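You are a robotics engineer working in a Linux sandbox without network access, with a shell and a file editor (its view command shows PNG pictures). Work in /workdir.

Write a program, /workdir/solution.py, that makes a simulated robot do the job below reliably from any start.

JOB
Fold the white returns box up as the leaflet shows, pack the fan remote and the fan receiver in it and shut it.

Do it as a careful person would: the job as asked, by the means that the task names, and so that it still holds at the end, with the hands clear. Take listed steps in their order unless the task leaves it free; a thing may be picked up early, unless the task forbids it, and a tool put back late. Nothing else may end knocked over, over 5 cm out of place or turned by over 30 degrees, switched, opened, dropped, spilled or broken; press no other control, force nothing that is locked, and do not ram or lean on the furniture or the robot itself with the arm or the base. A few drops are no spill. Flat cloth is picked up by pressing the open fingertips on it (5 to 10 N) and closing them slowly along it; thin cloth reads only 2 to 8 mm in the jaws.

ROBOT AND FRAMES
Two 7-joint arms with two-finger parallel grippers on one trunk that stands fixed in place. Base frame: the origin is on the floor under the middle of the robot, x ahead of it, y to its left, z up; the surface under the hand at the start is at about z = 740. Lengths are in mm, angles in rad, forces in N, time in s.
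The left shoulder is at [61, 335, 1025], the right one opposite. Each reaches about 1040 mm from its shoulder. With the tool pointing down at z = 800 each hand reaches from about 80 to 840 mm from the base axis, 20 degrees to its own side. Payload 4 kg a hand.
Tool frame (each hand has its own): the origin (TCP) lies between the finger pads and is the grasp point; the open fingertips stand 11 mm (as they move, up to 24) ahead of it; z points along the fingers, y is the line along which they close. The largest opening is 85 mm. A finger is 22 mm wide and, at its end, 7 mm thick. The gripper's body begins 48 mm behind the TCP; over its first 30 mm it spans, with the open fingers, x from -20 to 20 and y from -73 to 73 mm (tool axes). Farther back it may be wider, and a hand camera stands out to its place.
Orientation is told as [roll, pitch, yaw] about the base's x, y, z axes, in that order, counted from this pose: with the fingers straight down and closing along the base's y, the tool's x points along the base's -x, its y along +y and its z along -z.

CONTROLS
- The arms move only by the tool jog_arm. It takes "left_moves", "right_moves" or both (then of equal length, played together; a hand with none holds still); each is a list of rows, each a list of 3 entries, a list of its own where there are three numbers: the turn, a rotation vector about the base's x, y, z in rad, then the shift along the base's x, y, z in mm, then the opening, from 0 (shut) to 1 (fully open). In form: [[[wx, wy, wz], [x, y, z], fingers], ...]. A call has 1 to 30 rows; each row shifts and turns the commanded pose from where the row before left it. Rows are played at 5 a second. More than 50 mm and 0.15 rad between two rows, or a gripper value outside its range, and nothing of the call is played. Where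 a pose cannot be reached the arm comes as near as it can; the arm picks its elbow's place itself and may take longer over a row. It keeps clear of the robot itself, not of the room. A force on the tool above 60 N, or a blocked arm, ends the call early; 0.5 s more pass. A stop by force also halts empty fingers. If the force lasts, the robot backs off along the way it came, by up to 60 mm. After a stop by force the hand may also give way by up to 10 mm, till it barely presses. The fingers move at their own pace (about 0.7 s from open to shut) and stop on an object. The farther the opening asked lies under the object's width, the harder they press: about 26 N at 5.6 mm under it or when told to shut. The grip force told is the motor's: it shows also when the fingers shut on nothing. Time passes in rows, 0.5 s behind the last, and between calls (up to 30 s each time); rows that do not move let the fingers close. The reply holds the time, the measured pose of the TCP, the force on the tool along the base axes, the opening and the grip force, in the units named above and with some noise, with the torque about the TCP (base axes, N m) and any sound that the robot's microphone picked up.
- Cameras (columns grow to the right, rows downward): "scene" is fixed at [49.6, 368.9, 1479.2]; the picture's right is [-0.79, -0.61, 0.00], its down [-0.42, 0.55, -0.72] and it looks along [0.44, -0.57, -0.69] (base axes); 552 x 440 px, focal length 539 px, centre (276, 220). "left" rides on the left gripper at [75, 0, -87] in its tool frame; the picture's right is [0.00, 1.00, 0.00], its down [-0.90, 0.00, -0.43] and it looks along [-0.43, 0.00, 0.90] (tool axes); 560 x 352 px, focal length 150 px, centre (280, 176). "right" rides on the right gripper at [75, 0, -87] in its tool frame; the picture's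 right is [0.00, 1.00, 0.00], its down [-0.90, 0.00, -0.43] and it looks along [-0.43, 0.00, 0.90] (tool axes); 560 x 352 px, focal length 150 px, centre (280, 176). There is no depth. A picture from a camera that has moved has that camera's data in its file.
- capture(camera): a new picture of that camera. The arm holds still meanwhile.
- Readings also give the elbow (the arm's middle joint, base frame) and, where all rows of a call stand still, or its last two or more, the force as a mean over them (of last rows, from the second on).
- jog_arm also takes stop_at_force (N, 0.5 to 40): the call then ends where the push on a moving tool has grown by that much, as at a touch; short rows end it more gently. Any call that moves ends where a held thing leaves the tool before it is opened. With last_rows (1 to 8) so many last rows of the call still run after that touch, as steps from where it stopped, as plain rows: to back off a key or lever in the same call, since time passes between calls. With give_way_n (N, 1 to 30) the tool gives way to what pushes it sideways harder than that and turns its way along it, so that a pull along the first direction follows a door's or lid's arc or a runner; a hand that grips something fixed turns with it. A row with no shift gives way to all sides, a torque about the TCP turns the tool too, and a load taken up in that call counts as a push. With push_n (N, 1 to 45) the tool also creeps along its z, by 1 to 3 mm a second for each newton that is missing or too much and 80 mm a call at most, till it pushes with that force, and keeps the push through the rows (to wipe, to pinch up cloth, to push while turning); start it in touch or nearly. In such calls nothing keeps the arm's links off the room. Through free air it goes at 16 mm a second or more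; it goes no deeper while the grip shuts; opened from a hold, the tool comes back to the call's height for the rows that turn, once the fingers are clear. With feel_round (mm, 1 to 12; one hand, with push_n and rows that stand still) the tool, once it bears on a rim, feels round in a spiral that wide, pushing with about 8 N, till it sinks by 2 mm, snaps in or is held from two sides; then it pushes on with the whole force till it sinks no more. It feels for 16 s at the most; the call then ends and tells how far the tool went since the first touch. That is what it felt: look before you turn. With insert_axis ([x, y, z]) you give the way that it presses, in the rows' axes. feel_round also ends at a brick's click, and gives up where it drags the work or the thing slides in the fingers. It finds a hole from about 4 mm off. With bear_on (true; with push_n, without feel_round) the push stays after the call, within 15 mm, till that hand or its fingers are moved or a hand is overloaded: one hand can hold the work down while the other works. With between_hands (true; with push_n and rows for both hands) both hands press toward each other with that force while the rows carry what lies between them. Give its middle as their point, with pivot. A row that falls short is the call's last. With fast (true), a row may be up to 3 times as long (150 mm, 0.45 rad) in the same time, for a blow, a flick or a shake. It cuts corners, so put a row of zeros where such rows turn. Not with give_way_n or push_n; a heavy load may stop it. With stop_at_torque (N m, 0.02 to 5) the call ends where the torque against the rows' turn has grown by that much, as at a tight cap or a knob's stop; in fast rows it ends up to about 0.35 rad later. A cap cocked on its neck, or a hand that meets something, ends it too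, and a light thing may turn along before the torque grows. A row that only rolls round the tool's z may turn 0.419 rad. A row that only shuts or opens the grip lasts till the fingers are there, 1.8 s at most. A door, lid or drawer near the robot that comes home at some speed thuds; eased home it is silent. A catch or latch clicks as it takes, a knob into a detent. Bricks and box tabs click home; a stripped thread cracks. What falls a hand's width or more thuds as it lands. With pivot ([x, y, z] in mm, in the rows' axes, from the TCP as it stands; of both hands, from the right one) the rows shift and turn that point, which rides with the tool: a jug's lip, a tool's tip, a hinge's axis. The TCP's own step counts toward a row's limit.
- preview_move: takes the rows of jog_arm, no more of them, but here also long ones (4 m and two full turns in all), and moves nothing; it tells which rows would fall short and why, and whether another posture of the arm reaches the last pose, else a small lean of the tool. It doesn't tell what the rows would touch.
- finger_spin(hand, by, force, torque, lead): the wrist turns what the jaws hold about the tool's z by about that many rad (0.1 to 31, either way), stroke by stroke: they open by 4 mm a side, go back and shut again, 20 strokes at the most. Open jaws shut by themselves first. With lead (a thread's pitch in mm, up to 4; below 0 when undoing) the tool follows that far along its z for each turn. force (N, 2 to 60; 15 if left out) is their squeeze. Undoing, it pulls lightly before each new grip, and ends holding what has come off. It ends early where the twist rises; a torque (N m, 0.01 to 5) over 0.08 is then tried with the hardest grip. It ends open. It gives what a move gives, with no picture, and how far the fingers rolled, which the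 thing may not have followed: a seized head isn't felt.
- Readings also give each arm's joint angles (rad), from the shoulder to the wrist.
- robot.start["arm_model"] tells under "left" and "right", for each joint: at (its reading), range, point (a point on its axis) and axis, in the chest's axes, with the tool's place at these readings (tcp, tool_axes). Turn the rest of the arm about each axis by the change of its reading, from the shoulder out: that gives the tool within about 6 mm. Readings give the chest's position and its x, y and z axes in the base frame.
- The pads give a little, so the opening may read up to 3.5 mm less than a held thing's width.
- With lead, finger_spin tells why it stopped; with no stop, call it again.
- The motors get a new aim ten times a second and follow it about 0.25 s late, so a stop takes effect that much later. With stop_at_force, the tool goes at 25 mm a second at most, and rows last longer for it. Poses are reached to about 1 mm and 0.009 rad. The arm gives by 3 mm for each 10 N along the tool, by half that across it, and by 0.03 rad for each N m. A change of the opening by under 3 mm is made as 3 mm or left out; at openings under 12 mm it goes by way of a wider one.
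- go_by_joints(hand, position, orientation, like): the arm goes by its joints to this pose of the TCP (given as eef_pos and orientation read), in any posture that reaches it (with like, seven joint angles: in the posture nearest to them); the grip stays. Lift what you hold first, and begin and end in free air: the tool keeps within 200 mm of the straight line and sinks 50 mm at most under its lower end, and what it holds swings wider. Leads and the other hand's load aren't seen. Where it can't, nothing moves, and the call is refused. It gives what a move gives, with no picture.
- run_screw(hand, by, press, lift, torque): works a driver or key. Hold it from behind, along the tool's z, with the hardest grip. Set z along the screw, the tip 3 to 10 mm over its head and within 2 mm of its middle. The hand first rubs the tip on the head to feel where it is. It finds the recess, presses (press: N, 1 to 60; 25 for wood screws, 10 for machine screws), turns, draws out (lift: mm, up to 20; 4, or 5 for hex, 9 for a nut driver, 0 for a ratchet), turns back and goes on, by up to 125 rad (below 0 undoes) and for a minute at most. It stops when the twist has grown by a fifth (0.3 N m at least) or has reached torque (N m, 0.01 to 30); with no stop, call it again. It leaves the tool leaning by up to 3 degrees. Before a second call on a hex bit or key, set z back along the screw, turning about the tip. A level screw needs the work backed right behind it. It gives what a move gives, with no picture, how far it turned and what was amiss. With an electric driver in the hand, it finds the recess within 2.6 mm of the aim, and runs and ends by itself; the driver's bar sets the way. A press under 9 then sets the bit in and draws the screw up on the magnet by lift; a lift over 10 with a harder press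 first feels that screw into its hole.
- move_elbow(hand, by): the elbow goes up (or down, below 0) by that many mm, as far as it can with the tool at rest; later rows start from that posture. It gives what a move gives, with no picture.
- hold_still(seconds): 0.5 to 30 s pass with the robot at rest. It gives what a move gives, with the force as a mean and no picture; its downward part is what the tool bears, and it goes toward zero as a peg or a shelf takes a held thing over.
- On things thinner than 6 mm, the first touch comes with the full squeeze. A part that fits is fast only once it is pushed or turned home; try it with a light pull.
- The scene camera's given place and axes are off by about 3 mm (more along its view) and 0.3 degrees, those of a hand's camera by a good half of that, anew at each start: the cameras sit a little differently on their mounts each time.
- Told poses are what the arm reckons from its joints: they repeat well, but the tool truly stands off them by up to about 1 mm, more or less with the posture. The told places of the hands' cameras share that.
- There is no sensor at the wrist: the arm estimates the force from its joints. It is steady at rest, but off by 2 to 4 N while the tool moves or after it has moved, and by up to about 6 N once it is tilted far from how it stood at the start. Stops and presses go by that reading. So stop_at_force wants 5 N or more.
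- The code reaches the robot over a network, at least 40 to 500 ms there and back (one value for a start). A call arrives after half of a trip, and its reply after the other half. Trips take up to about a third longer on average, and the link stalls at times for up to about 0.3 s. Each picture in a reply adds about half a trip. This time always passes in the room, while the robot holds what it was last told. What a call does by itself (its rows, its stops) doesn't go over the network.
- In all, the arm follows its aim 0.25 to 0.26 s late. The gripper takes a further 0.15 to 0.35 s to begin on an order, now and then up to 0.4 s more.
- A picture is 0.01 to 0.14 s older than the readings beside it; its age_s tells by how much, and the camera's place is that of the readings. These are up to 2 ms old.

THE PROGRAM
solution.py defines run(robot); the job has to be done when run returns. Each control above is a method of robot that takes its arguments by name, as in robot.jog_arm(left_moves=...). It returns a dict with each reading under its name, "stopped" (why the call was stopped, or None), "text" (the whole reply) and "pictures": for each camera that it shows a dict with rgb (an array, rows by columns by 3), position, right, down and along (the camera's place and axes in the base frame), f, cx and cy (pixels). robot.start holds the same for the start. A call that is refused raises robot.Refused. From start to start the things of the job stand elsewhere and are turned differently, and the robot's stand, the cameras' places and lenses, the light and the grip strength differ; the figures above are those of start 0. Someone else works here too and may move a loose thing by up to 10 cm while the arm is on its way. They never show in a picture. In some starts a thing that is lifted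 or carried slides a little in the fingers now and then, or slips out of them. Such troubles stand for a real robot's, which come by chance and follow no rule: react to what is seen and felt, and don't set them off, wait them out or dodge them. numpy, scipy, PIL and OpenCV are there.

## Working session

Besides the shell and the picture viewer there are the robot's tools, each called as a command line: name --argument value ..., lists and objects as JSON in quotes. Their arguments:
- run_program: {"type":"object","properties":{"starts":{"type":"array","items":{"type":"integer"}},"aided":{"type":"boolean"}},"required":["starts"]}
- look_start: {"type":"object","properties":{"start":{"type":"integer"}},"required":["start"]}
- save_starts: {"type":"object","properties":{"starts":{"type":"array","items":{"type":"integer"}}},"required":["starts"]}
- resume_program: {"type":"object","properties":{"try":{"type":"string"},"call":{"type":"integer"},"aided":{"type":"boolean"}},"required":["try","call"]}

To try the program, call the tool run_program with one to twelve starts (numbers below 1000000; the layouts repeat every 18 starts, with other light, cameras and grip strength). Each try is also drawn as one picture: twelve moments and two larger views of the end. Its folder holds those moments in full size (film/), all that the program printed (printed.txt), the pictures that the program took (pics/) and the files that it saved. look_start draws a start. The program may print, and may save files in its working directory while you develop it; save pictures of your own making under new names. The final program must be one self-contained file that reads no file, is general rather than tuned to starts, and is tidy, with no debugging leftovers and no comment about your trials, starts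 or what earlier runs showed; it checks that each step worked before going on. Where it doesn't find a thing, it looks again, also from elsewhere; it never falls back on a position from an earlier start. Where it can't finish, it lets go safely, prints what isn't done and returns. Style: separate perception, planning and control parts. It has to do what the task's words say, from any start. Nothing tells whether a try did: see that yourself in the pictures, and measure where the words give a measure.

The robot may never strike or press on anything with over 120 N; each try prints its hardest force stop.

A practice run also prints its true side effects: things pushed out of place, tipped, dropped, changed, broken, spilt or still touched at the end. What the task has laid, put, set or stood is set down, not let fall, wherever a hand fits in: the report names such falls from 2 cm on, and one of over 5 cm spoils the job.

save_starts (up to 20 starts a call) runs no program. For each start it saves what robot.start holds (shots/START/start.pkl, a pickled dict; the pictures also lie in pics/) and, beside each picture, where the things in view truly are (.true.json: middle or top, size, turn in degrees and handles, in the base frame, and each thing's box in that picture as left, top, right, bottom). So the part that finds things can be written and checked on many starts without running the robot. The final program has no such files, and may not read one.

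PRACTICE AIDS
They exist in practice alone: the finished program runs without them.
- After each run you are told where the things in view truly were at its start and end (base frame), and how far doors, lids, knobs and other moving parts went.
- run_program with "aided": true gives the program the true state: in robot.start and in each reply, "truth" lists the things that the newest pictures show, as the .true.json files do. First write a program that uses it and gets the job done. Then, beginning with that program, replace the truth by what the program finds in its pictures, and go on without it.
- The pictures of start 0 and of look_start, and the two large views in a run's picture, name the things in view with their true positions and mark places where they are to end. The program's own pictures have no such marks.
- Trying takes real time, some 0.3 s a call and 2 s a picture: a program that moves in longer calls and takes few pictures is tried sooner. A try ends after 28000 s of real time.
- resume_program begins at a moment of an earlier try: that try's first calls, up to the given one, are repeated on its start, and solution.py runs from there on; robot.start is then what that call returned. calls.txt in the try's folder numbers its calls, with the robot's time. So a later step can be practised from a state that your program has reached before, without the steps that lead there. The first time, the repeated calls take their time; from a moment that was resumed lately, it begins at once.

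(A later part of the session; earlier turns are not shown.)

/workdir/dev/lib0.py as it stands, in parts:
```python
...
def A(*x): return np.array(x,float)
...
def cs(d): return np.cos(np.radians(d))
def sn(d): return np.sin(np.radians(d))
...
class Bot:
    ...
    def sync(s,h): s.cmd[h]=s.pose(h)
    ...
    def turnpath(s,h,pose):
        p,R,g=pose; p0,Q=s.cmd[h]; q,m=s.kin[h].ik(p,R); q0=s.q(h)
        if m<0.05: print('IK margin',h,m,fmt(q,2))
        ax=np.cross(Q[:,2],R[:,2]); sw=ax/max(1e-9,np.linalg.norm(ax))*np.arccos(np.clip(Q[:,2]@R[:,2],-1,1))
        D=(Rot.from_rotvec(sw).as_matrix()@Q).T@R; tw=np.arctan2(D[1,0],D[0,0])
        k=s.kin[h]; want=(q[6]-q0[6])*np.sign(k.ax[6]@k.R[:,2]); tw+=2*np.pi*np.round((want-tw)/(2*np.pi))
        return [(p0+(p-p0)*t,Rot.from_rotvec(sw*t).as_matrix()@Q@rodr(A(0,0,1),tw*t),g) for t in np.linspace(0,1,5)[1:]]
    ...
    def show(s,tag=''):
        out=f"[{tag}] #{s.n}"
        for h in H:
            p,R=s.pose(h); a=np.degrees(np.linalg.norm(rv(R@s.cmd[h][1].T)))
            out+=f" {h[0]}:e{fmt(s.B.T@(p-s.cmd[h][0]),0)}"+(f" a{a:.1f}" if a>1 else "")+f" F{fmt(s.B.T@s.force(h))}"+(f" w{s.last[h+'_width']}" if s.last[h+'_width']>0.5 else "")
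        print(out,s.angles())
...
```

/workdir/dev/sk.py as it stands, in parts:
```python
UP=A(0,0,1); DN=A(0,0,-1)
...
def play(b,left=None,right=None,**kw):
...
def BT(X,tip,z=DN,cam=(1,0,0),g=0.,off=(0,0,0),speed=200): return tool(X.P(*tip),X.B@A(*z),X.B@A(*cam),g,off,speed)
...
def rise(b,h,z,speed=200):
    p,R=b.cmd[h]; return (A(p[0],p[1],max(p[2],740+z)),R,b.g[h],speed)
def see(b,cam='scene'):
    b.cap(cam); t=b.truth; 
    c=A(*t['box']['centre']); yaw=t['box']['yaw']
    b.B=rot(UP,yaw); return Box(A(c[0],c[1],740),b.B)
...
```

```bash
cd /workdir && ls && cat dev/lib0.py
```

```text
dev
geo.py
geo2.py
mont.py
pics
runs
shots
solution.py
start0
top.py
tr.py
v
import numpy as np, pickle
from scipy.spatial.transform import Rotation as Rot
from PIL import Image
R0=np.diag([-1.,1.,-1.])
H=('left','right')
def A(*x): return np.array(x,float)
def unit(v): v=np.asarray(v,float); return v/np.linalg.norm(v)
def rodr(a,t):
    K=np.array([[0,-a[2],a[1]],[a[2],0,-a[0]],[-a[1],a[0],0]]); return np.eye(3)+np.sin(t)*K+(1-np.cos(t))*K@K
def rot(axis,deg): return rodr(unit(axis),np.radians(deg))
def rv(R): return Rot.from_matrix(R).as_rotvec()
def cs(d): return np.cos(np.radians(d))
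def sn(d): return np.sin(np.radians(d))
def fmt(v,n=1): return '('+' '.join(f'{x:.{n}f}' for x in v)+')'
class Kin:
    def __init__(s,start,h):
        m=start['arm_model'][h]; c=np.array(start['chest position']); C=np.array(start['chest axes']).T
        s.at=np.array(m['at']); s.lo,s.hi=np.array(m['range']).T
        s.pt=np.array(m['point'])@C.T+c; s.ax=np.array(m['axis'])@C.T; s.ax/=np.linalg.norm(s.ax,axis=1)[:,None]
        s.tcp=C@m['tcp']+c; s.R=C@np.array(m['tool_axes']).T
    def fk(s,q):
        R=np.eye(3); t=np.zeros(3); P=[];X=[]
        for i in range(7):
            P.append(R@s.pt[i]+t); X.append(R@s.ax[i])
            Q=rodr(s.ax[i],q[i]-s.at[i]); t=t+R@(s.pt[i]-Q@s.pt[i]); R=R@Q
        return R@s.tcp+t,R@s.R,np.array(P),np.array(X)
    def ik(s,p,R,q3=0.):
        """elbow-up posture with the third joint at q3"""
        w=p-R[:,2]*309.5-s.pt[1]; q=A(np.arctan2(w[1],w[0])*s.ax[0][2],0.5,q3,1.5,0,1.1,0)
        _,Q,_,X=s.fk(q); q[6]=np.arctan2(X[6]@np.cross(Q[:,0],R[:,0]),Q[:,0]@R[:,0])
        free=[0,1,3,4,5,6]
        for _ in range(40):
            t,Q,P,X=s.fk(q); e=np.r_[(p-t)/300,rv(R@Q.T)]
            if np.abs(e).max()<1e-4: break
            J=np.vstack([np.cross(X,t-P).T/300,X.T])[:,free]
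            d=J.T@np.linalg.solve(J@J.T+1e-3*np.eye(6),e); q[free]+=d*min(1,0.5/np.abs(d).max())
        q=(q+np.pi)%(2*np.pi)-np.pi
        return q,(min((q-s.lo).min(),(s.hi-q).min()) if np.abs(e).max()<1e-2 else -9)
class Bot:
    def __init__(s,robot):
        s.r=robot; s.cmd={}; s.g={}; s.truth={}; s.B=np.eye(3); s.n=-1; s.log=[]
        s.note(robot.start)
        if 'time' not in robot.start: s.note(robot.hold_still(seconds=0.5))
        m=robot.start if 'arm_model' in robot.start and 'time' in robot.start else MODEL
        s.kin={h:Kin(m,h) for h in H}
        for h in H: s.sync(h); s.g[h]=min(1,s.last[h+'_width']/85)
    def note(s,rep):
        s.n+=1
        if 'time' in rep: s.last=rep
        for x in rep.get('truth') or []: s.truth[x['name'].replace('white returns box','').strip() or 'box']=x
        for l in rep['text'].split('\n'):
            if any(k in l.lower() for k in ('sound','click','heard','short','thud','crack')): print('  >',l[:200])
        return rep
    def pose(s,h): return A(*s.last[h+'_eef_pos']), Rot.from_euler('xyz',s.last[h+'_orientation']).as_matrix()@R0
    def q(s,h): return A(*s.last[h+'_joint angles'])
    def sync(s,h): s.cmd[h]=s.pose(h)
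    def force(s,h): return A(*s.last[h+'_ft_force'])
    def angles(s): return ' '.join(f"{''.join(w[0] for w in k.split()).upper() if k not in ('lid',) else 'LID'}={t['now']:.1f}" for k,t in sorted(s.truth.items()) if 'now' in t and abs(t['now'])>0.5)
    def turnpath(s,h,pose):
        p,R,g=pose; p0,Q=s.cmd[h]; q,m=s.kin[h].ik(p,R); q0=s.q(h)
        if m<0.05: print('IK margin',h,m,fmt(q,2))
        ax=np.cross(Q[:,2],R[:,2]); sw=ax/max(1e-9,np.linalg.norm(ax))*np.arccos(np.clip(Q[:,2]@R[:,2],-1,1))
        D=(Rot.from_rotvec(sw).as_matrix()@Q).T@R; tw=np.arctan2(D[1,0],D[0,0])
        k=s.kin[h]; want=(q[6]-q0[6])*np.sign(k.ax[6]@k.R[:,2]); tw+=2*np.pi*np.round((want-tw)/(2*np.pi))
        return [(p0+(p-p0)*t,Rot.from_rotvec(sw*t).as_matrix()@Q@rodr(A(0,0,1),tw*t),g) for t in np.linspace(0,1,5)[1:]]
    def travel(s,**to): return s.go(**{h:s.turnpath(h,p) for h,p in to.items()},astep=0.145)
    def go(s,left=None,right=None,step=40,astep=0.13,**kw):
        W={h:w for h,w in (('left',left),('right',right)) if w is not None}
        W={h:([w] if isinstance(w,tuple) else w) for h,w in W.items()}
        rows={h:[] for h in W}; cur={h:s.cmd[h]+(s.g[h],) for h in W}; ends={h:[] for h in W}
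        for i in range(max(map(len,W.values()))):
            n=1; seg={}
            for h in W:
                p,R,g=W[h][min(i,len(W[h])-1)]
                p=cur[h][0] if p is None else p; R=cur[h][1] if R is None else R; g=cur[h][2] if g is None else g
                w=rv(R@cur[h][1].T); d=p-cur[h][0]
                n=max(n,int(np.ceil(np.linalg.norm(d)/step)),int(np.ceil(np.linalg.norm(w)/astep))); seg[h]=(w,d,g,cur[h]); cur[h]=(p,R,g)
            for h in W:
                w,d,g,c=seg[h]
                for k in range(1,n+1):
                    rows[h].append([(w/n).tolist(),(d/n).tolist(),float(g)])
                    ends[h].append((c[0]+d*k/n,Rot.from_rotvec(w*k/n).as_matrix()@c[1],g))
        N=len(next(iter(rows.values())))
        for a in range(0,N,30):
            rep=s.note(s.r.jog_arm(**{h+'_moves':rows[h][a:a+30] for h in W},**kw))
            for h in W:
                e=ends[h][min(a+29,N-1)]; s.cmd[h]=e[:2]; s.g[h]=e[2]
            if rep['stopped']:
                print('STOP',rep['stopped'])
                for h in W: s.sync(h)
                break
        for h in W:
            p,R=s.pose(h)
            if np.linalg.norm(rv(R@s.cmd[h][1].T))>0.09 or np.linalg.norm(p-s.cmd[h][0])>30: s.show('OFF'); print(fmt(s.q(h),2),rep['text'][-500:]); raise SystemExit
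        return rep
    def show(s,tag=''):
        out=f"[{tag}] #{s.n}"
        for h in H:
            p,R=s.pose(h); a=np.degrees(np.linalg.norm(rv(R@s.cmd[h][1].T)))
            out+=f" {h[0]}:e{fmt(s.B.T@(p-s.cmd[h][0]),0)}"+(f" a{a:.1f}" if a>1 else "")+f" F{fmt(s.B.T@s.force(h))}"+(f" w{s.last[h+'_width']}" if s.last[h+'_width']>0.5 else "")
        print(out,s.angles())
    def cap(s,c): return s.note(s.r.capture(camera=c))['pictures'][c]
def boxframe(b):
    t=b.truth['box']; B=rot([0,0,1],t['yaw']); b.B=B; return A(t['centre'][0],t['centre'][1],740.),B
def tipz(g): return 11+np.sqrt(57.5**2-(g*85/2-5.7)**2)-44
class Box:
    def __init__(s,o,B): s.o=o; s.B=B
    def P(s,u,v,z): return s.o+s.B@A(u,v,z)
    def T(s,tip,z=(0,0,-1),cam=(1,0,0),g=0.,off=(0,0,0)):
        """tool pose: point off (tool axes, from the middle of the fingertips) at tip; z along fingers, cam = tool x"""
        z=unit(z); x=A(*cam); x=unit(x-z*(z@x)); R=s.B@np.column_stack([x,np.cross(z,x),z])
        return (s.P(*tip)-R@(A(*off)+A(0,0,tipz(g))),R,g)
MODEL= {'arm_model': {'left': {'at': [0.10297, 0.59079, -0.5791, 1.26711, 0.31765, 1.37061, 2.47872], 'range': [[-3.05433, 3.05433], [-2.19911, 2.19911], [-3.05433, 3.05433], [0.03491, 2.53073], [-3.05433, 3.05433], [-2.04204, 2.04204], [-3.05433, 3.05433]], 'point': [[60.0, 330.0, -128.4], [60.6, 335.3, 0.0], [177.8, 329.6, 174.7], [290.9, 312.6, 351.4], [448.4, 181.5, 312.3], [530.0, 117.3, 291.5], [530.4, 117.1, 124.1]], 'axis': [[0.0, 0.0, -1.0], [0.1028, 0.9947, 0.0], [0.5541, -0.0573, 0.8305], [0.5381, 0.7858, -0.3049], [0.7718, -0.6048, -0.1965], [0.617, 0.7869, 0.0015], [0.0029, -0.0003, -1.0]], 'slides': [False, False, False, False, False, False, False], 'tcp': [530.8, 117.1, -18.0], 'tool_axes': [[-1.0, 0.0021, -0.0029], [0.0021, 1.0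, -0.0003], [0.0029, -0.0003, -1.0]]}, 'right': {'at': [-0.70215, 0.57055, -1.32436, 1.58668, 0.55781, 1.42471, 2.47069], 'range': [[-3.05433, 3.05433], [-2.19911, 2.19911], [-3.05433, 3.05433], [0.03491, 2.53073], [-3.05433, 3.05433], [-2.04204, 2.04204], [-3.05433, 3.05433]], 'point': [[60.0, -330.0, -128.4], [56.5, -334.1, 0.0], [139.1, -412.4, 177.1], [222.9, -481.2, 357.5], [381.8, -348.8, 330.6], [463.9, -283.8, 315.2], [463.9, -283.6, 147.8]], 'axis': [[0.0, 0.0, 1.0], [0.6459, 0.7634, 0.0], [-0.4123, 0.3488, -0.8416], [-0.4655, 0.7134, 0.5237], [-0.7765, -0.6132, 0.145], [-0.6197, 0.7848, 0.0], [-0.0005, -0.0004, 1.0]], 'slides': [False, False, False, False, False, False, False], 'tcp': [464.0, -283.5, 5.7], 'tool_axes': [[-1.0, 0.0026, -0.0005], [0.0026, 1.0, 0.0004], [0.0005, 0.0004, -1.0]]}}, 'chest position': [-0.1, -0.0, 1024.7], 'chest axes': [[1.0, -0.0004, 0.0], [0.0004, 1.0, 0.0], [0.0, 0.0, 1.0]]}
```

```bash
cd /workdir && cat dev/sk.py && cat dev/e6.py && cat runs/012_start16/printed.txt | cut -c1-260 | head -120
```

```text
UP=A(0,0,1); DN=A(0,0,-1)
class W:
    """waypoint builder"""
def way(pose,speed=200): return tuple(pose[:3])+(speed,)
def play(b,left=None,right=None,**kw):
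    Wp={h:w for h,w in (('left',left),('right',right)) if w is not None}
    Wp={h:([w] if isinstance(w,tuple) else w) for h,w in Wp.items()}
    out={h:[] for h in Wp}; cur={h:b.cmd[h]+(b.g[h],) for h in Wp}
    for i in range(max(map(len,Wp.values()))):
        n=1; seg={}
        for h in Wp:
            w=Wp[h][min(i,len(Wp[h])-1)]; sp=w[3] if len(w)>3 else 200
            r=rv(w[1]@cur[h][1].T); d=w[0]-cur[h][0]
            roll=np.linalg.norm(np.cross(r,cur[h][1][:,2]))<1e-6 and np.linalg.norm(d)<1e-6
            n=max(n,int(np.ceil(np.linalg.norm(d)*5/sp-1e-6)),int(np.ceil(np.linalg.norm(r)/0.145))); seg[h]=(r,d,cur[h],w[2]); cur[h]=w[:3]
        for h,(r,d,c,g) in seg.items():
            out[h]+=[(c[0]+d*k/n,Rot.from_rotvec(r*k/n).as_matrix()@c[1],g) for k in range(1,n+1)]
    return b.go(step=49.9,astep=0.1499,**out,**kw)
def tool(tip,z=DN,cam=(1,0,0),g=0.,off=(0,0,0),speed=200):
    z=unit(z); x=A(*cam); x=unit(x-z*(z@x)); R=np.column_stack([x,np.cross(z,x),z])
    return (A(*tip)-R@(A(*off)+A(0,0,tipz(g))),R,g,speed)
def BT(X,tip,z=DN,cam=(1,0,0),g=0.,off=(0,0,0),speed=200): return tool(X.P(*tip),X.B@A(*z),X.B@A(*cam),g,off,speed)
def up(pose,dz,speed=200): return (pose[0]+UP*dz,pose[1],pose[2],speed)
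def rise(b,h,z,speed=200):
    p,R=b.cmd[h]; return (A(p[0],p[1],max(p[2],740+z)),R,b.g[h],speed)
def see(b,cam='scene'):
    b.cap(cam); t=b.truth; 
    c=A(*t['box']['centre']); yaw=t['box']['yaw']
    b.B=rot(UP,yaw); return Box(A(c[0],c[1],740),b.B)
def lean(d,deg): return -A(*d)*sn(deg)+DN*cs(deg)
def move_item(b,h,c,yaw,width,to,toyaw):
    best=max((b.kin[h].ik(*tool((c[0],c[1],745),cam=(cs(a),sn(a),0),g=.8)[:2])[1].clip(-9,.4)+b.kin[h].ik(*tool((to[0],to[1],745),cam=(cs(e),sn(e),0),g=.8)[:2])[1].clip(-9,.4)-abs((a-e+180)%360-180)/900,a,e) for a in (yaw,yaw+180) for e in (toyaw,toyaw+180))
    _,a,e=best; g=(width-8)/85; go=(width+24)/85
    at=tool((c[0],c[1],745),cam=(cs(a),sn(a),0),g=g); end=tool((to[0],to[1],745),cam=(cs(e),sn(e),0),g=g)
    G=lambda p,g:(p[0],p[1],g,p[3])
    play(b,**{h:b.turnpath(h,G(up(at,60),go)[:3])+[G(up(at,0,120),go),at,at,at]}); b.show('grip')
    play(b,**{h:[up(at,25,80)]})
    play(b,**{h:b.turnpath(h,up(end,25)[:3])+[up(end,0,60),G(end,go),G(end,go),G(up(end,120),go)]})
def drag(b,X,Y):
    pts={'left':((0,-100),(0,-1,0)),'right':((0,170),(0,1,0))}
    def pose(F,h,z,speed=200):
        (u,v),d=pts[h]; return BT(F,(u,v,z),lean(d,15),(-1,0,0),speed=speed)
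    play(b,**{h:b.turnpath(h,pose(X,h,100)[:3])+[pose(X,h,15),pose(X,h,0,40)] for h in H}); b.show('on')
    r=rv(Y.B@X.B.T); c0=X.P(0,50,0); c1=Y.P(0,50,0); Fs=[]
    for t in np.linspace(0,1,7)[1:]:
        B=Rot.from_rotvec(r*t).as_matrix()@X.B; Fs.append(Box(c0+(c1-c0)*t-B@A(0,50,0),B))
    play(b,**{h:[pose(F,h,0,120) for F in Fs]+[pose(Y,h,0)]*2+[pose(Y,h,20,80),pose(Y,h,130)] for h in H})
def hold_pose(X,u,v,d,z,speed=200,tilt=22,cam=(-1,0,0)): return BT(X,(u,v,z),lean(d,tilt),cam,speed=speed)
def hold(b,h,X,u,v,d,depth=20,**k):
    return b.turnpath(h,hold_pose(X,u,v,d,100,**k)[:3])+[hold_pose(X,u,v,d,16,**k),hold_pose(X,u,v,d,6-depth,50,**k)]
def flat_fold(b,h,X,o,out,L,amax,wait,slide=A(0,0,0),pre=9):
    """o: point on the crease (u,v), out: direction of the flat panel"""
    o=A(o[0],o[1],0); out=A(*out)
    F=lambda s,z,speed,sh=0: BT(X,o+out*s+UP*z+sh,DN,out,off=(-11,0,0),speed=speed)
    p=b.turnpath(h,F(L+7,90,200)[:3])+[F(L+7,10,200),F(L+6,-1.5,40),F(L-pre,-1.5,30),F(L-pre,-1.5,30)]
    p+=[F((L-pre)*cs(a),L*sn(a),30) for a in (6,12,18)]+[F(L+6,L*sn(18)-4,50),F(L+6,-1.5,60)]
    play(b,**{h:p}); see(b); b.show('pried')
    p=[F(L-7,-1.5,30)]*2+[F((L-7+a/20)*cs(a),(L-7+a/20)*sn(a)-1,45) for a in (8,16,26,38,50,62)]
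    r=L-12
    arc=lambda a,speed,k=1: F(r*cs(a)+1.5*sn(a),1.5+r*sn(a)-1.5*cs(a),speed,slide*k)
    p+=[arc(80,70,.5)]+[arc(a,70) for a in np.linspace(95,amax,4)]
    play(b,**{h:p})
    if wait: b.note(b.r.hold_still(seconds=wait))
    see(b); b.show('folded')
    play(b,**{h:[arc(a,90) for a in np.linspace(amax,80,5)[1:]]+[F(32,r,90,slide),F(32,100,200,slide)]}); see(b); b.show('released')
def ear_fold(b,h,X,su,sv,side,amax=175,r=42):
    hinge=A(su*(86.5+44/np.tan(np.radians(side))),sv*73.2,0)
    def F(a,z=36,speed=110):
        d=A(-su*sn(a),sv*cs(a),0); m=A(-su*cs(a),-sv*sn(a),0)
        return BT(X,hinge+d*r-m*(1.5+11*abs(m[0])+15*abs(m[1]))+UP*z,DN,(su,0,0),speed=speed)
    play(b,**{h:b.turnpath(h,F(-22,95)[:3])+[F(-22,speed=200)]+[F(a) for a in np.linspace(0,amax,8)]+[F(amax)]*3}); see(b); b.show('ear')
    play(b,**{h:[F(a) for a in np.linspace(amax,70,5)[1:]]+[F(70,95,200)]}); see(b); b.show('released')
import time
def run(robot):
    b=Bot(robot); X=see(b); t0=time.time()
    its=sorted([(b.truth[k],w) for k,w in (('fan remote',45),('fan receiver',50))],key=lambda t:-t[0]['centre'][1])
    xs=[420,570] if its[0][0]['centre'][0]<its[1][0]['centre'][0] else [570,420]
    for (t,w),x in zip(its,xs): move_item(b,'left',t['centre'],t['yaw']+90,w,(x,300),0)
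    X=see(b); drag(b,X,Box(A(440,30,740),rot(UP,180))); X=see(b); print(X.o,b.truth['box']['yaw'],b.last['time'],time.time()-t0)
    play(b,left=hold(b,'left',X,0,-35,(0,-1,0))); b.show('hold')
    for su in (1,-1):
        flat_fold(b,'right',X,(su*86.5,-20),(su,0,0),53.3,137,5,slide=A(0,60,0)); X=see(b); print(X.o,b.truth['box']['yaw'],b.last['time'],time.time()-t0)
    for su,k in ((-1,'left side'),(1,'right side')): ear_fold(b,'right',X,su,1,b.truth[k]['now'])
    print(fmt(b.q('left'),2),fmt(b.q('right'),2),b.last['time'],time.time()-t0)
[grip] #2 l:e(1 1 -1) F(-0.6 0.7 1.0) w49.9 r:e(0 0 0) F(0.6 0.2 -0.5) w85.2 
[grip] #5 l:e(0 1 -0) F(-1.2 0.6 0.7) w44.9 r:e(0 0 0) F(0.9 0.6 -0.2) w85.2 
[on] #9 l:e(1 0 3) F(0.6 -1.6 6.1) r:e(1 1 3) F(2.1 0.2 5.7) 
[441.  13. 740.] 176.0 32.7 90.9736602306366
[hold] #12 l:e(1 1 17) F(7.5 -5.6 36.9) r:e(1 1 2) F(1.7 -1.4 -2.4) 
[pried] #15 l:e(-1 1 16) F(5.5 -4.8 36.3) r:e(2 1 2) F(0.3 0.1 0.9) 
[folded] #18 l:e(-1 1 16) F(5.0 -4.5 36.0) r:e(2 1 2) F(0.6 -1.5 0.2) RS=0.6
[released] #20 l:e(-1 1 16) F(4.8 -4.5 36.0) r:e(2 1 3) F(1.0 0.8 -0.3) RS=0.6
[443.  12. 740.] 176.0 57.7 188.5266420841217
[pried] #24 l:e(-2 1 16) F(4.7 -4.3 36.2) r:e(2 1 3) F(0.5 -0.4 -0.4) RS=0.6
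[folded] #27 l:e(-2 1 16) F(4.6 -3.9 36.0) r:e(2 1 3) F(-0.2 -0.3 1.1) RS=0.6
[released] #29 l:e(-2 1 16) F(4.6 -3.9 36.1) r:e(2 1 3) F(0.6 -0.1 -1.3) RS=0.6
[443.  12. 740.] 176.0 80.2 283.89077639579773
solution.py:180: RuntimeWarning: divide by zero encountered in scalar divide
  hinge=A(su*(86.5+44/np.tan(np.radians(side))),sv*73.2,0)
solution.py:108: RuntimeWarning: invalid value encountered in matmul
  def P(s,u,v,z): return s.o+s.B@A(u,v,z)
numpy/linalg/_linalg.py:2431: RuntimeWarning: invalid value encountered in det
  r = _umath_linalg.det(a, signature=signature)
Traceback (most recent call last):
  File "solution.py", line 196, in run
    for su,k in ((-1,'left side'),(1,'right side')): ear_fold(b,'right',X,su,1,b.truth[k]['now'])
                                                     ~~~~~~~~^^^^^^^^^^^^^^^^^^^^^^^^^^^^^^^^^^^^
  File "solution.py", line 184, in ear_fold
    play(b,**{h:b.turnpath(h,F(-22,95)[:3])+[F(-22,speed=200)]+[F(a) for a in np.linspace(0,amax,8)]+[F(amax)]*3}); see(b); b.show('ear')
                ~~~~~~~~~~^^^^^^^^^^^^^^^^^
  File "solution.py", line 60, in turnpath
    p,R,g=pose; p0,Q=s.cmd[h]; q,m=s.kin[h].ik(p,R); q0=s.q(h)
                                   ~~~~~~~~~~~^^^^^
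  File "solution.py", line 33, in ik
    t,Q,P,X=s.fk(q); e=np.r_[(p-t)/300,rv(R@Q.T)]
                                       ~~^^^^^^^
  File "solution.py", line 11, in rv
    def rv(R): return Rot.from_matrix(R).as_rotvec()
                      ~~~~~~~~~~~~~~~^^^
  File "scipy/spatial/transform/_rotation.pyx", line 1159, in scipy.spatial.transform._rotation.Rotation.from_matrix
numpy.linalg.LinAlgError: SVD did not converge
```

View /workdir/start0/pics/000_scene.png

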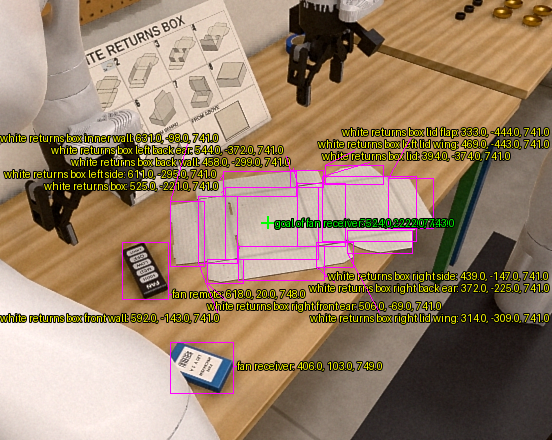

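```bash
cd /workdir && ls v runs dev && ls runs/012_start16 && cat runs/012_start16/calls.txt | cut -c1-200 | head -40; cat shots/0/pics/*scene*.true.json | head -c 5000
```

```text
dev:
e1.py
e2.py
e3.py
e4.py
e5.py
e6.py
kin.py
lib0.py
sk.py

runs:
002_start13
003_start13
004_start13
005_start13
006_start13
007_start13
008_start13
009_start16
010_start16
011_start16
012_start16
012_start7

v:
leaf0.png
m.png
rect.png
scenes0.png
scenes1.png
calls.txt
film
film.png
pics
printed.txt
solution.py
1 0.1 s capture
2 6.6 s jog_arm
3 7.6 s jog_arm
4 12.6 s jog_arm
5 17.5 s jog_arm
6 18.5 s jog_arm
7 22.8 s jog_arm
8 22.9 s capture
9 29.4 s jog_arm
10 32.7 s jog_arm
11 32.8 s capture
12 35.4 s jog_arm
13 42.0 s jog_arm
14 44.6 s jog_arm
15 44.7 s capture
16 49.7 s jog_arm
17 55.2 s hold_still
18 55.3 s capture
19 57.7 s jog_arm
20 57.8 s capture
21 57.9 s capture
22 64.5 s jog_arm
23 67.1 s jog_arm
24 67.2 s capture
25 72.2 s jog_arm
26 77.8 s hold_still
27 77.8 s capture
28 80.2 s jog_arm
29 80.3 s capture
30 80.4 s capture
{"time_s": 0.0, "things": [{"name": "white returns box", "centre": [525.0, -221.0, 741.0], "size": [173.0, 153.0, 3.0], "yaw": 139.0, "tilt": 0, "foot_top_z": [740.0, 743.0], "box": [225, 187, 318, 259]}, {"name": "fan remote", "centre": [618.0, 20.0, 748.0], "size": [45.0, 120.0, 17.0], "yaw": 68.0, "tilt": 0, "foot_top_z": [740.0, 757.0], "box": [122, 242, 168, 299]}, {"name": "white returns box inside", "top": [524.0, -222.0, 743.0], "size": [146.0, 116.0], "yaw": 139.0}, {"name": "fan receiver", "centre": [406.0, 103.0, 749.0], "size": [50.0, 95.0, 18.0], "yaw": 107.0, "tilt": 0, "foot_top_z": [740.0, 758.0], "box": [170, 342, 233, 393]}, {"name": "white returns box back wall", "centre": [458.0, -299.0, 741.0], "moves": "turns", "axis": [-0.76, 0.65, 0.0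], "pivot": [475.0, -279.0, 741.0], "now": -0.0, "shut_open": [90.0, 0.0], "box": [297, 183, 345, 246]}, {"name": "white returns box right back ear", "centre": [372.0, -225.0, 741.0], "handles": [[361.0, -245.0, 741.0]], "moves": "turns", "axis": [-0.76, 0.65, 0.0], "pivot": [391.0, -202.0, 741.0], "now": 0.0, "shut_open": [90.0, 0.0], "box": [316, 242, 353, 267]}, {"name": "white returns box lid", "centre": [394.0, -374.0, 741.0], "moves": "turns", "axis": [-0.76, 0.65, 0.0], "pivot": [440.0, -319.0, 741.0], "now": 0.0, "shut_open": [90.0, 0.0], "box": [322, 176, 416, 241]}, {"name": "white returns box left back ear", "centre": [544.0, -372.0, 741.0], "handles": [[521.0, -383.0, 741.0]], "moves": "turns", "axis": [-0.76, 0.65, 0.0], "pivot": [563.0, -351.0, 741.0], "now": 0.0, "shut_open": [90.0, 0.0], "box": [290, 170, 323, 187]}, {"name": "white returns box right side", "centre": [439.0, -147.0, 741.0], "moves": "turns", "axis": [0.65, 0.76, 0.0], "pivot": [459.0, -165.0, 741.0], "now": -0.0, "shut_open": [90.0, 0.0], "box": [238, 246, 324, 280]}, {"name": "white returns box left side", "centre": [611.0, -295.0, 741.0], "moves": "turns", "axis": [-0.65, -0.76, 0.0], "pivot": [591.0, -277.0, 741.0], "now": -0.0, "shut_open": [90.0, 0.0], "box": [223, 171, 296, 196]}, {"name": "white returns box right front ear", "centre": [506.0, -69.0, 741.0], "handles": [[524.0, -55.0, 741.0]], "moves": "turns", "axis": [0.76, -0.65, 0.0], "pivot": [486.0, -91.0, 741.0], "now": -0.0, "shut_open": [90.0, 0.0], "box": [207, 259, 243, 283]}, {"name": "white returns box right lid wing", "centre": [314.0, -309.0, 741.0], "handles": [[293.0, -308.0, 741.0]], "moves": "turns", "axis": [0.65, 0.76, 0.0], "pivot": [332.0, -320.0, 741.0], "now": 0.0, "shut_open": [90.0, 0.0], "box": [347, 230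, 412, 253]}, {"name": "white returns box left lid wing", "centre": [469.0, -443.0, 741.0], "handles": [[474.0, -463.0, 741.0]], "moves": "turns", "axis": [-0.65, -0.76, 0.0], "pivot": [456.0, -427.0, 741.0], "now": 0.0, "shut_open": [90.0, 0.0], "box": [325, 165, 383, 184]}, {"name": "white returns box front wall", "centre": [592.0, -143.0, 741.0], "moves": "turns", "axis": [0.76, -0.65, 0.0], "pivot": [575.0, -163.0, 741.0], "now": -0.0, "shut_open": [90.0, 0.0], "box": [198, 196, 237, 263]}, {"name": "white returns box inner wall", "centre": [631.0, -98.0, 741.0], "handles": [[643.0, -84.0, 741.0]], "moves": "turns", "axis": [0.76, -0.65, 0.0], "pivot": [614.0, -117.0, 741.0], "now": -0.0, "shut_open": [90.0, 0.0], "box": [170, 201, 204, 266]}, {"name": "white returns box lid flap", "centre": [333.0, -444.0, 741.0], "handles": [[323.0, -456.0, 741.0]], "moves": "turns", "axis": [-0.76, 0.65, 0.0], "pivot": [347.0, -428.0, 741.0], "now": 0.0, "shut_open": [90.0, 0.0], "box": [388, 178, 433, 228]}]}
```

View /workdir/v/leaf0.png

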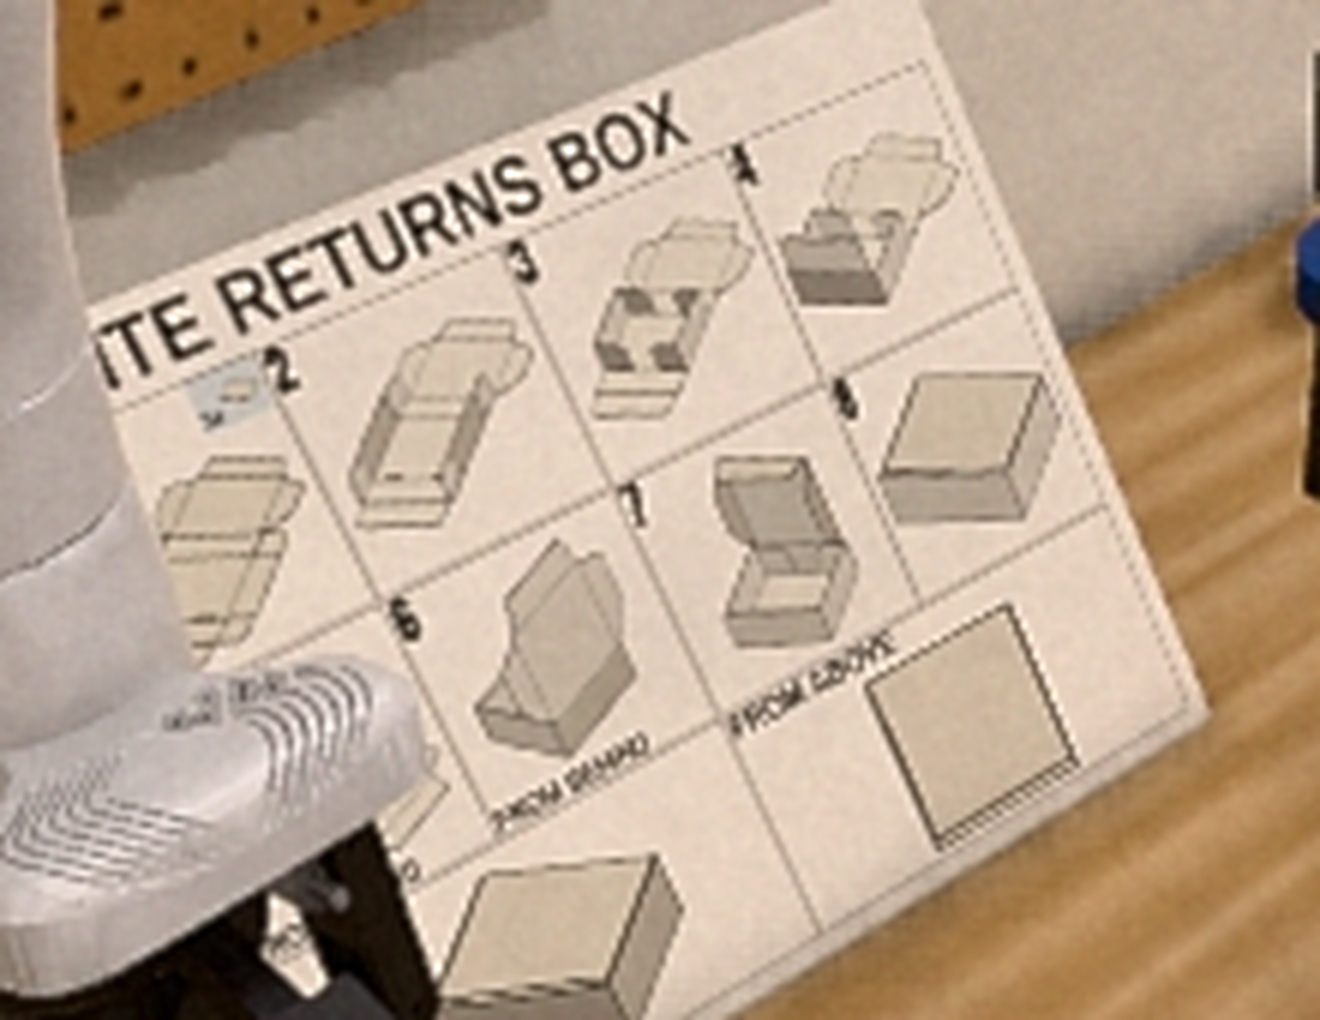

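```bash
cd /workdir && cat >> dev/sk.py <<'EOF'
def hover(b,**to):
    """go to a free-air pose and take the measured pose as the commanded one"""
    play(b,**{h:(b.turnpath(h,p[0][:3])+list(p[1:]) if isinstance(p,list) else b.turnpath(h,p[:3])) for h,p in to.items()})
    for h in to: b.sync(h)
EOF
cat > dev/e7.py <<'EOF'
def pry(b,h,X,o,out,L,pre,amax,speed,zt=-1.5):
    o=A(o[0],o[1],0); out=A(*out)
    F=lambda s,z,speed: BT(X,o+out*s+UP*z,DN,out,off=(-11,0,0),speed=speed)
    hover(b,**{h:[F(L+7,90,200),F(L+7,10,200)]}); 
    play(b,**{h:[F(L+6,zt,40),F(L-pre,zt,30)]}); b.show('pre')
    play(b,**{h:[F((L-pre)*cs(a),L*sn(a),speed) for a in np.linspace(0,amax,3)[1:]]}); see(b); b.show('up')
    play(b,**{h:[F(L+8,L*sn(amax),100)]}); X=see(b); b.show('rel'); print(X.o)
    return X
def run(robot):
    b=Bot(robot); X=see(b)
    X=pry(b,'right',X,(86.5,-20),(1,0,0),53.3,11,40,100)
    play(b,right=rise(b,'right',90))
    X=pry(b,'right',X,(-86.5,-20),(-1,0,0),53.3,14,40,100)
EOF
cat dev/lib0.py dev/sk.py dev/e7.py > solution.py
```

```text
(no output)
```

resume_program --try "runs/012_start16" --call 12 --aided true

```text
start 16: the program ran to its end; ended at 49 s after 9 calls; force stops 0; side effects: returns box is still touched; picture: runs/013_start16/film.png
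truly, at the start (base frame, mm): white returns box middle [421.0, -76.0, 741.0], turned 164.0 degrees; fan remote middle [515.0, 131.0, 748.0], turned -104.0 degrees; white returns box inside top [421.0, -77.0, 743.0], turned 164.0 degrees; fan receiver middle [423.0, 253.0, 749.0], turned 15.0 degrees; white returns box left side middle [530.0, -108.0, 741.0], turned to -0.0 degrees (shut 90.0, open 0.0); white returns box back wall middle [392.0, -175.0, 741.0], turned to -0.0 degrees (shut 90.0, open 0.0); white returns box front wall middle [450.0, 23.0, 741.0], turned to -0.0 degrees (shut 90.0, open 0.0); white returns box left back ear middle [501.0, -206.0, 741.0], turned to 0.0 degrees (shut 90.0, open 0.0); white returns box left front ear middle [559.0, -9.0, 741.0], turned to -0.0 degrees (shut 90.0, open 0.0); white returns box wall top middle [459.0, 52.0, 741.0], turned to -0.0 degrees (shut 90.0, open 0.0); white returns box right side middle [313.0, -44.0, 741.0], turned to -0.0 degrees (shut 90.0, open 0.0); white returns box inner wall middle [467.0, 80.0, 741.0], turned to -0.0 degrees (shut 90.0, open 0.0); white returns box right back ear middle [284.0, -142.0, 741.0], turned to 0.0 degrees (shut 90.0, open 0.0); white returns box right front ear middle [342.0, 54.0, 741.0], turned to -0.0 degrees (shut 90.0, open 0.0); white returns box lid middle [365.0, -269.0, 741.0], turned to -0.0 degrees (shut 90.0, open 0.0); white returns box left lid wing middle [462.0, -301.0, 741.0], turned to 0.0 degrees (shut 90.0, open 0.0)
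truly, at the end (base frame, mm): white returns box middle [446.0, 12.0, 741.0], turned 176.0 degrees; fan remote middle [571.0, 300.0, 748.0], turned -90.0 degrees; white returns box inside top [446.0, 10.0, 743.0], turned 176.0 degrees; fan receiver middle [419.0, 299.0, 749.0], turned 90.0 degrees; white returns box front wall middle [453.0, 115.0, 742.0], turned to 0.0 degrees (shut 90.0, open 0.0); white returns box wall top middle [455.0, 145.0, 742.0], turned to 0.2 degrees (shut 90.0, open 0.0); white returns box inner wall middle [457.0, 174.0, 742.0], turned to 0.0 degrees (shut 90.0, open 0.0); white returns box right side middle [333.0, 20.0, 742.0], turned to 0.1 degrees (shut 90.0, open 0.0); white returns box left side middle [559.0, 4.0, 742.0], turned to 0.0 degrees (shut 90.0, open 0.0); white returns box right front ear middle [340.0, 122.0, 742.0], turned to 0.0 degrees (shut 90.0, open 0.0); white returns box left front ear middle [566.0, 106.0, 742.0], turned to 0.1 degrees (shut 90.0, open 0.0); white returns box back wall middle [439.0, -91.0, 741.0], turned to 0.0 degrees (shut 90.0, open 0.0); white returns box right back ear middle [326.0, -83.0, 742.0], turned to 0.0 degrees (shut 90.0, open 0.0); white returns box left back ear middle [551.0, -98.0, 742.0], turned to 0.0 degrees (shut 90.0, open 0.0); white returns box lid middle [432.0, -189.0, 742.0], turned to -0.0 degrees (shut 90.0, open 0.0); white returns box right lid wing middle [330.0, -185.0, 742.0], turned to 0.1 degrees (shut 90.0, open 0.0)
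truly, parts that move: white returns box left side turns from 90 (shut) to 0 (open) degrees: -0 at the start, -0 to -0 on the way, 0 at the end; white returns box back wall turns from 90 (shut) to 0 (open) degrees: -0 at the start, -0 to -0 on the way, 0 at the end; white returns box front wall turns from 90 (shut) to 0 (open) degrees: -0 at the start, -0 to -0 on the way, 0 at the end; white returns box left back ear turns from 90 (shut) to 0 (open) degrees: 0 at the start, 0 to 0 on the way, 0 at the end; white returns box left front ear turns from 90 (shut) to 0 (open) degrees: -0 at the start, -0 to 0.1 on the way, 0.1 at the end; white returns box wall top turns from 90 (shut) to 0 (open) degrees: -0 at the start, -0 to 0.2 on the way, 0.2 at the end; white returns box right side turns from 90 (shut) to 0 (open) degrees: -0 at the start, -0 to 0.1 on the way, 0.1 at the end; white returns box inner wall turns from 90 (shut) to 0 (open) degrees: -0 at the start, -0 to -0 on the way, 0 at the end
[pre] #3 l:e(-2 -0 0) F(4.5 -3.6 34.9) r:e(8 -1 1) F(12.9 1.4 3.8) 
[up] #5 l:e(-4 0 0) F(2.8 -3.6 34.8) r:e(-0 0 -0) F(-0.5 -0.4 -1.1) 
[rel] #7 l:e(-4 0 0) F(2.6 -3.4 34.5) r:e(-1 -0 1) F(0.6 -1.0 -0.5) 
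[446.  12. 740.]
  > right hand out of reach, approached as far as the arm can: row 10 (row 10: the arm would meet the other arm; short by 12.0 mm and 0.122 rad)
[OFF] #9 l:e(-4 0 0) F(3.3 -4.1 34.8) r:e(199 -0 65) a111.3 F(-0.1 0.5 -0.5) 
(0.77 0.68 -0.06 1.59 0.05 0.87 1.03) 
right_ft_torque: [-0.02, 0.21, -0.14]
right_width: 0.0
right_gripper_force: 23.9
right_joint angles: [0.768, 0.682, -0.063, 1.593, 0.047, 0.869, 1.026]
right_elbow: [255.0, -150.1, 1351.1]
right hand out of reach, approached as far as the arm can: row 10 (row 10: the arm would meet the other arm; short by 12.0 mm and 0.122 rad)
right joints allow a turn about the tool's z of: [0.0, -2.793]
chest position: [-0.6, 0.0, 1024.9]
chest axes: [[1.0, 0.0, 0.0005], [0.0, 1.0, 0.0], [-0.0005, 0.0, 1.0]]
```

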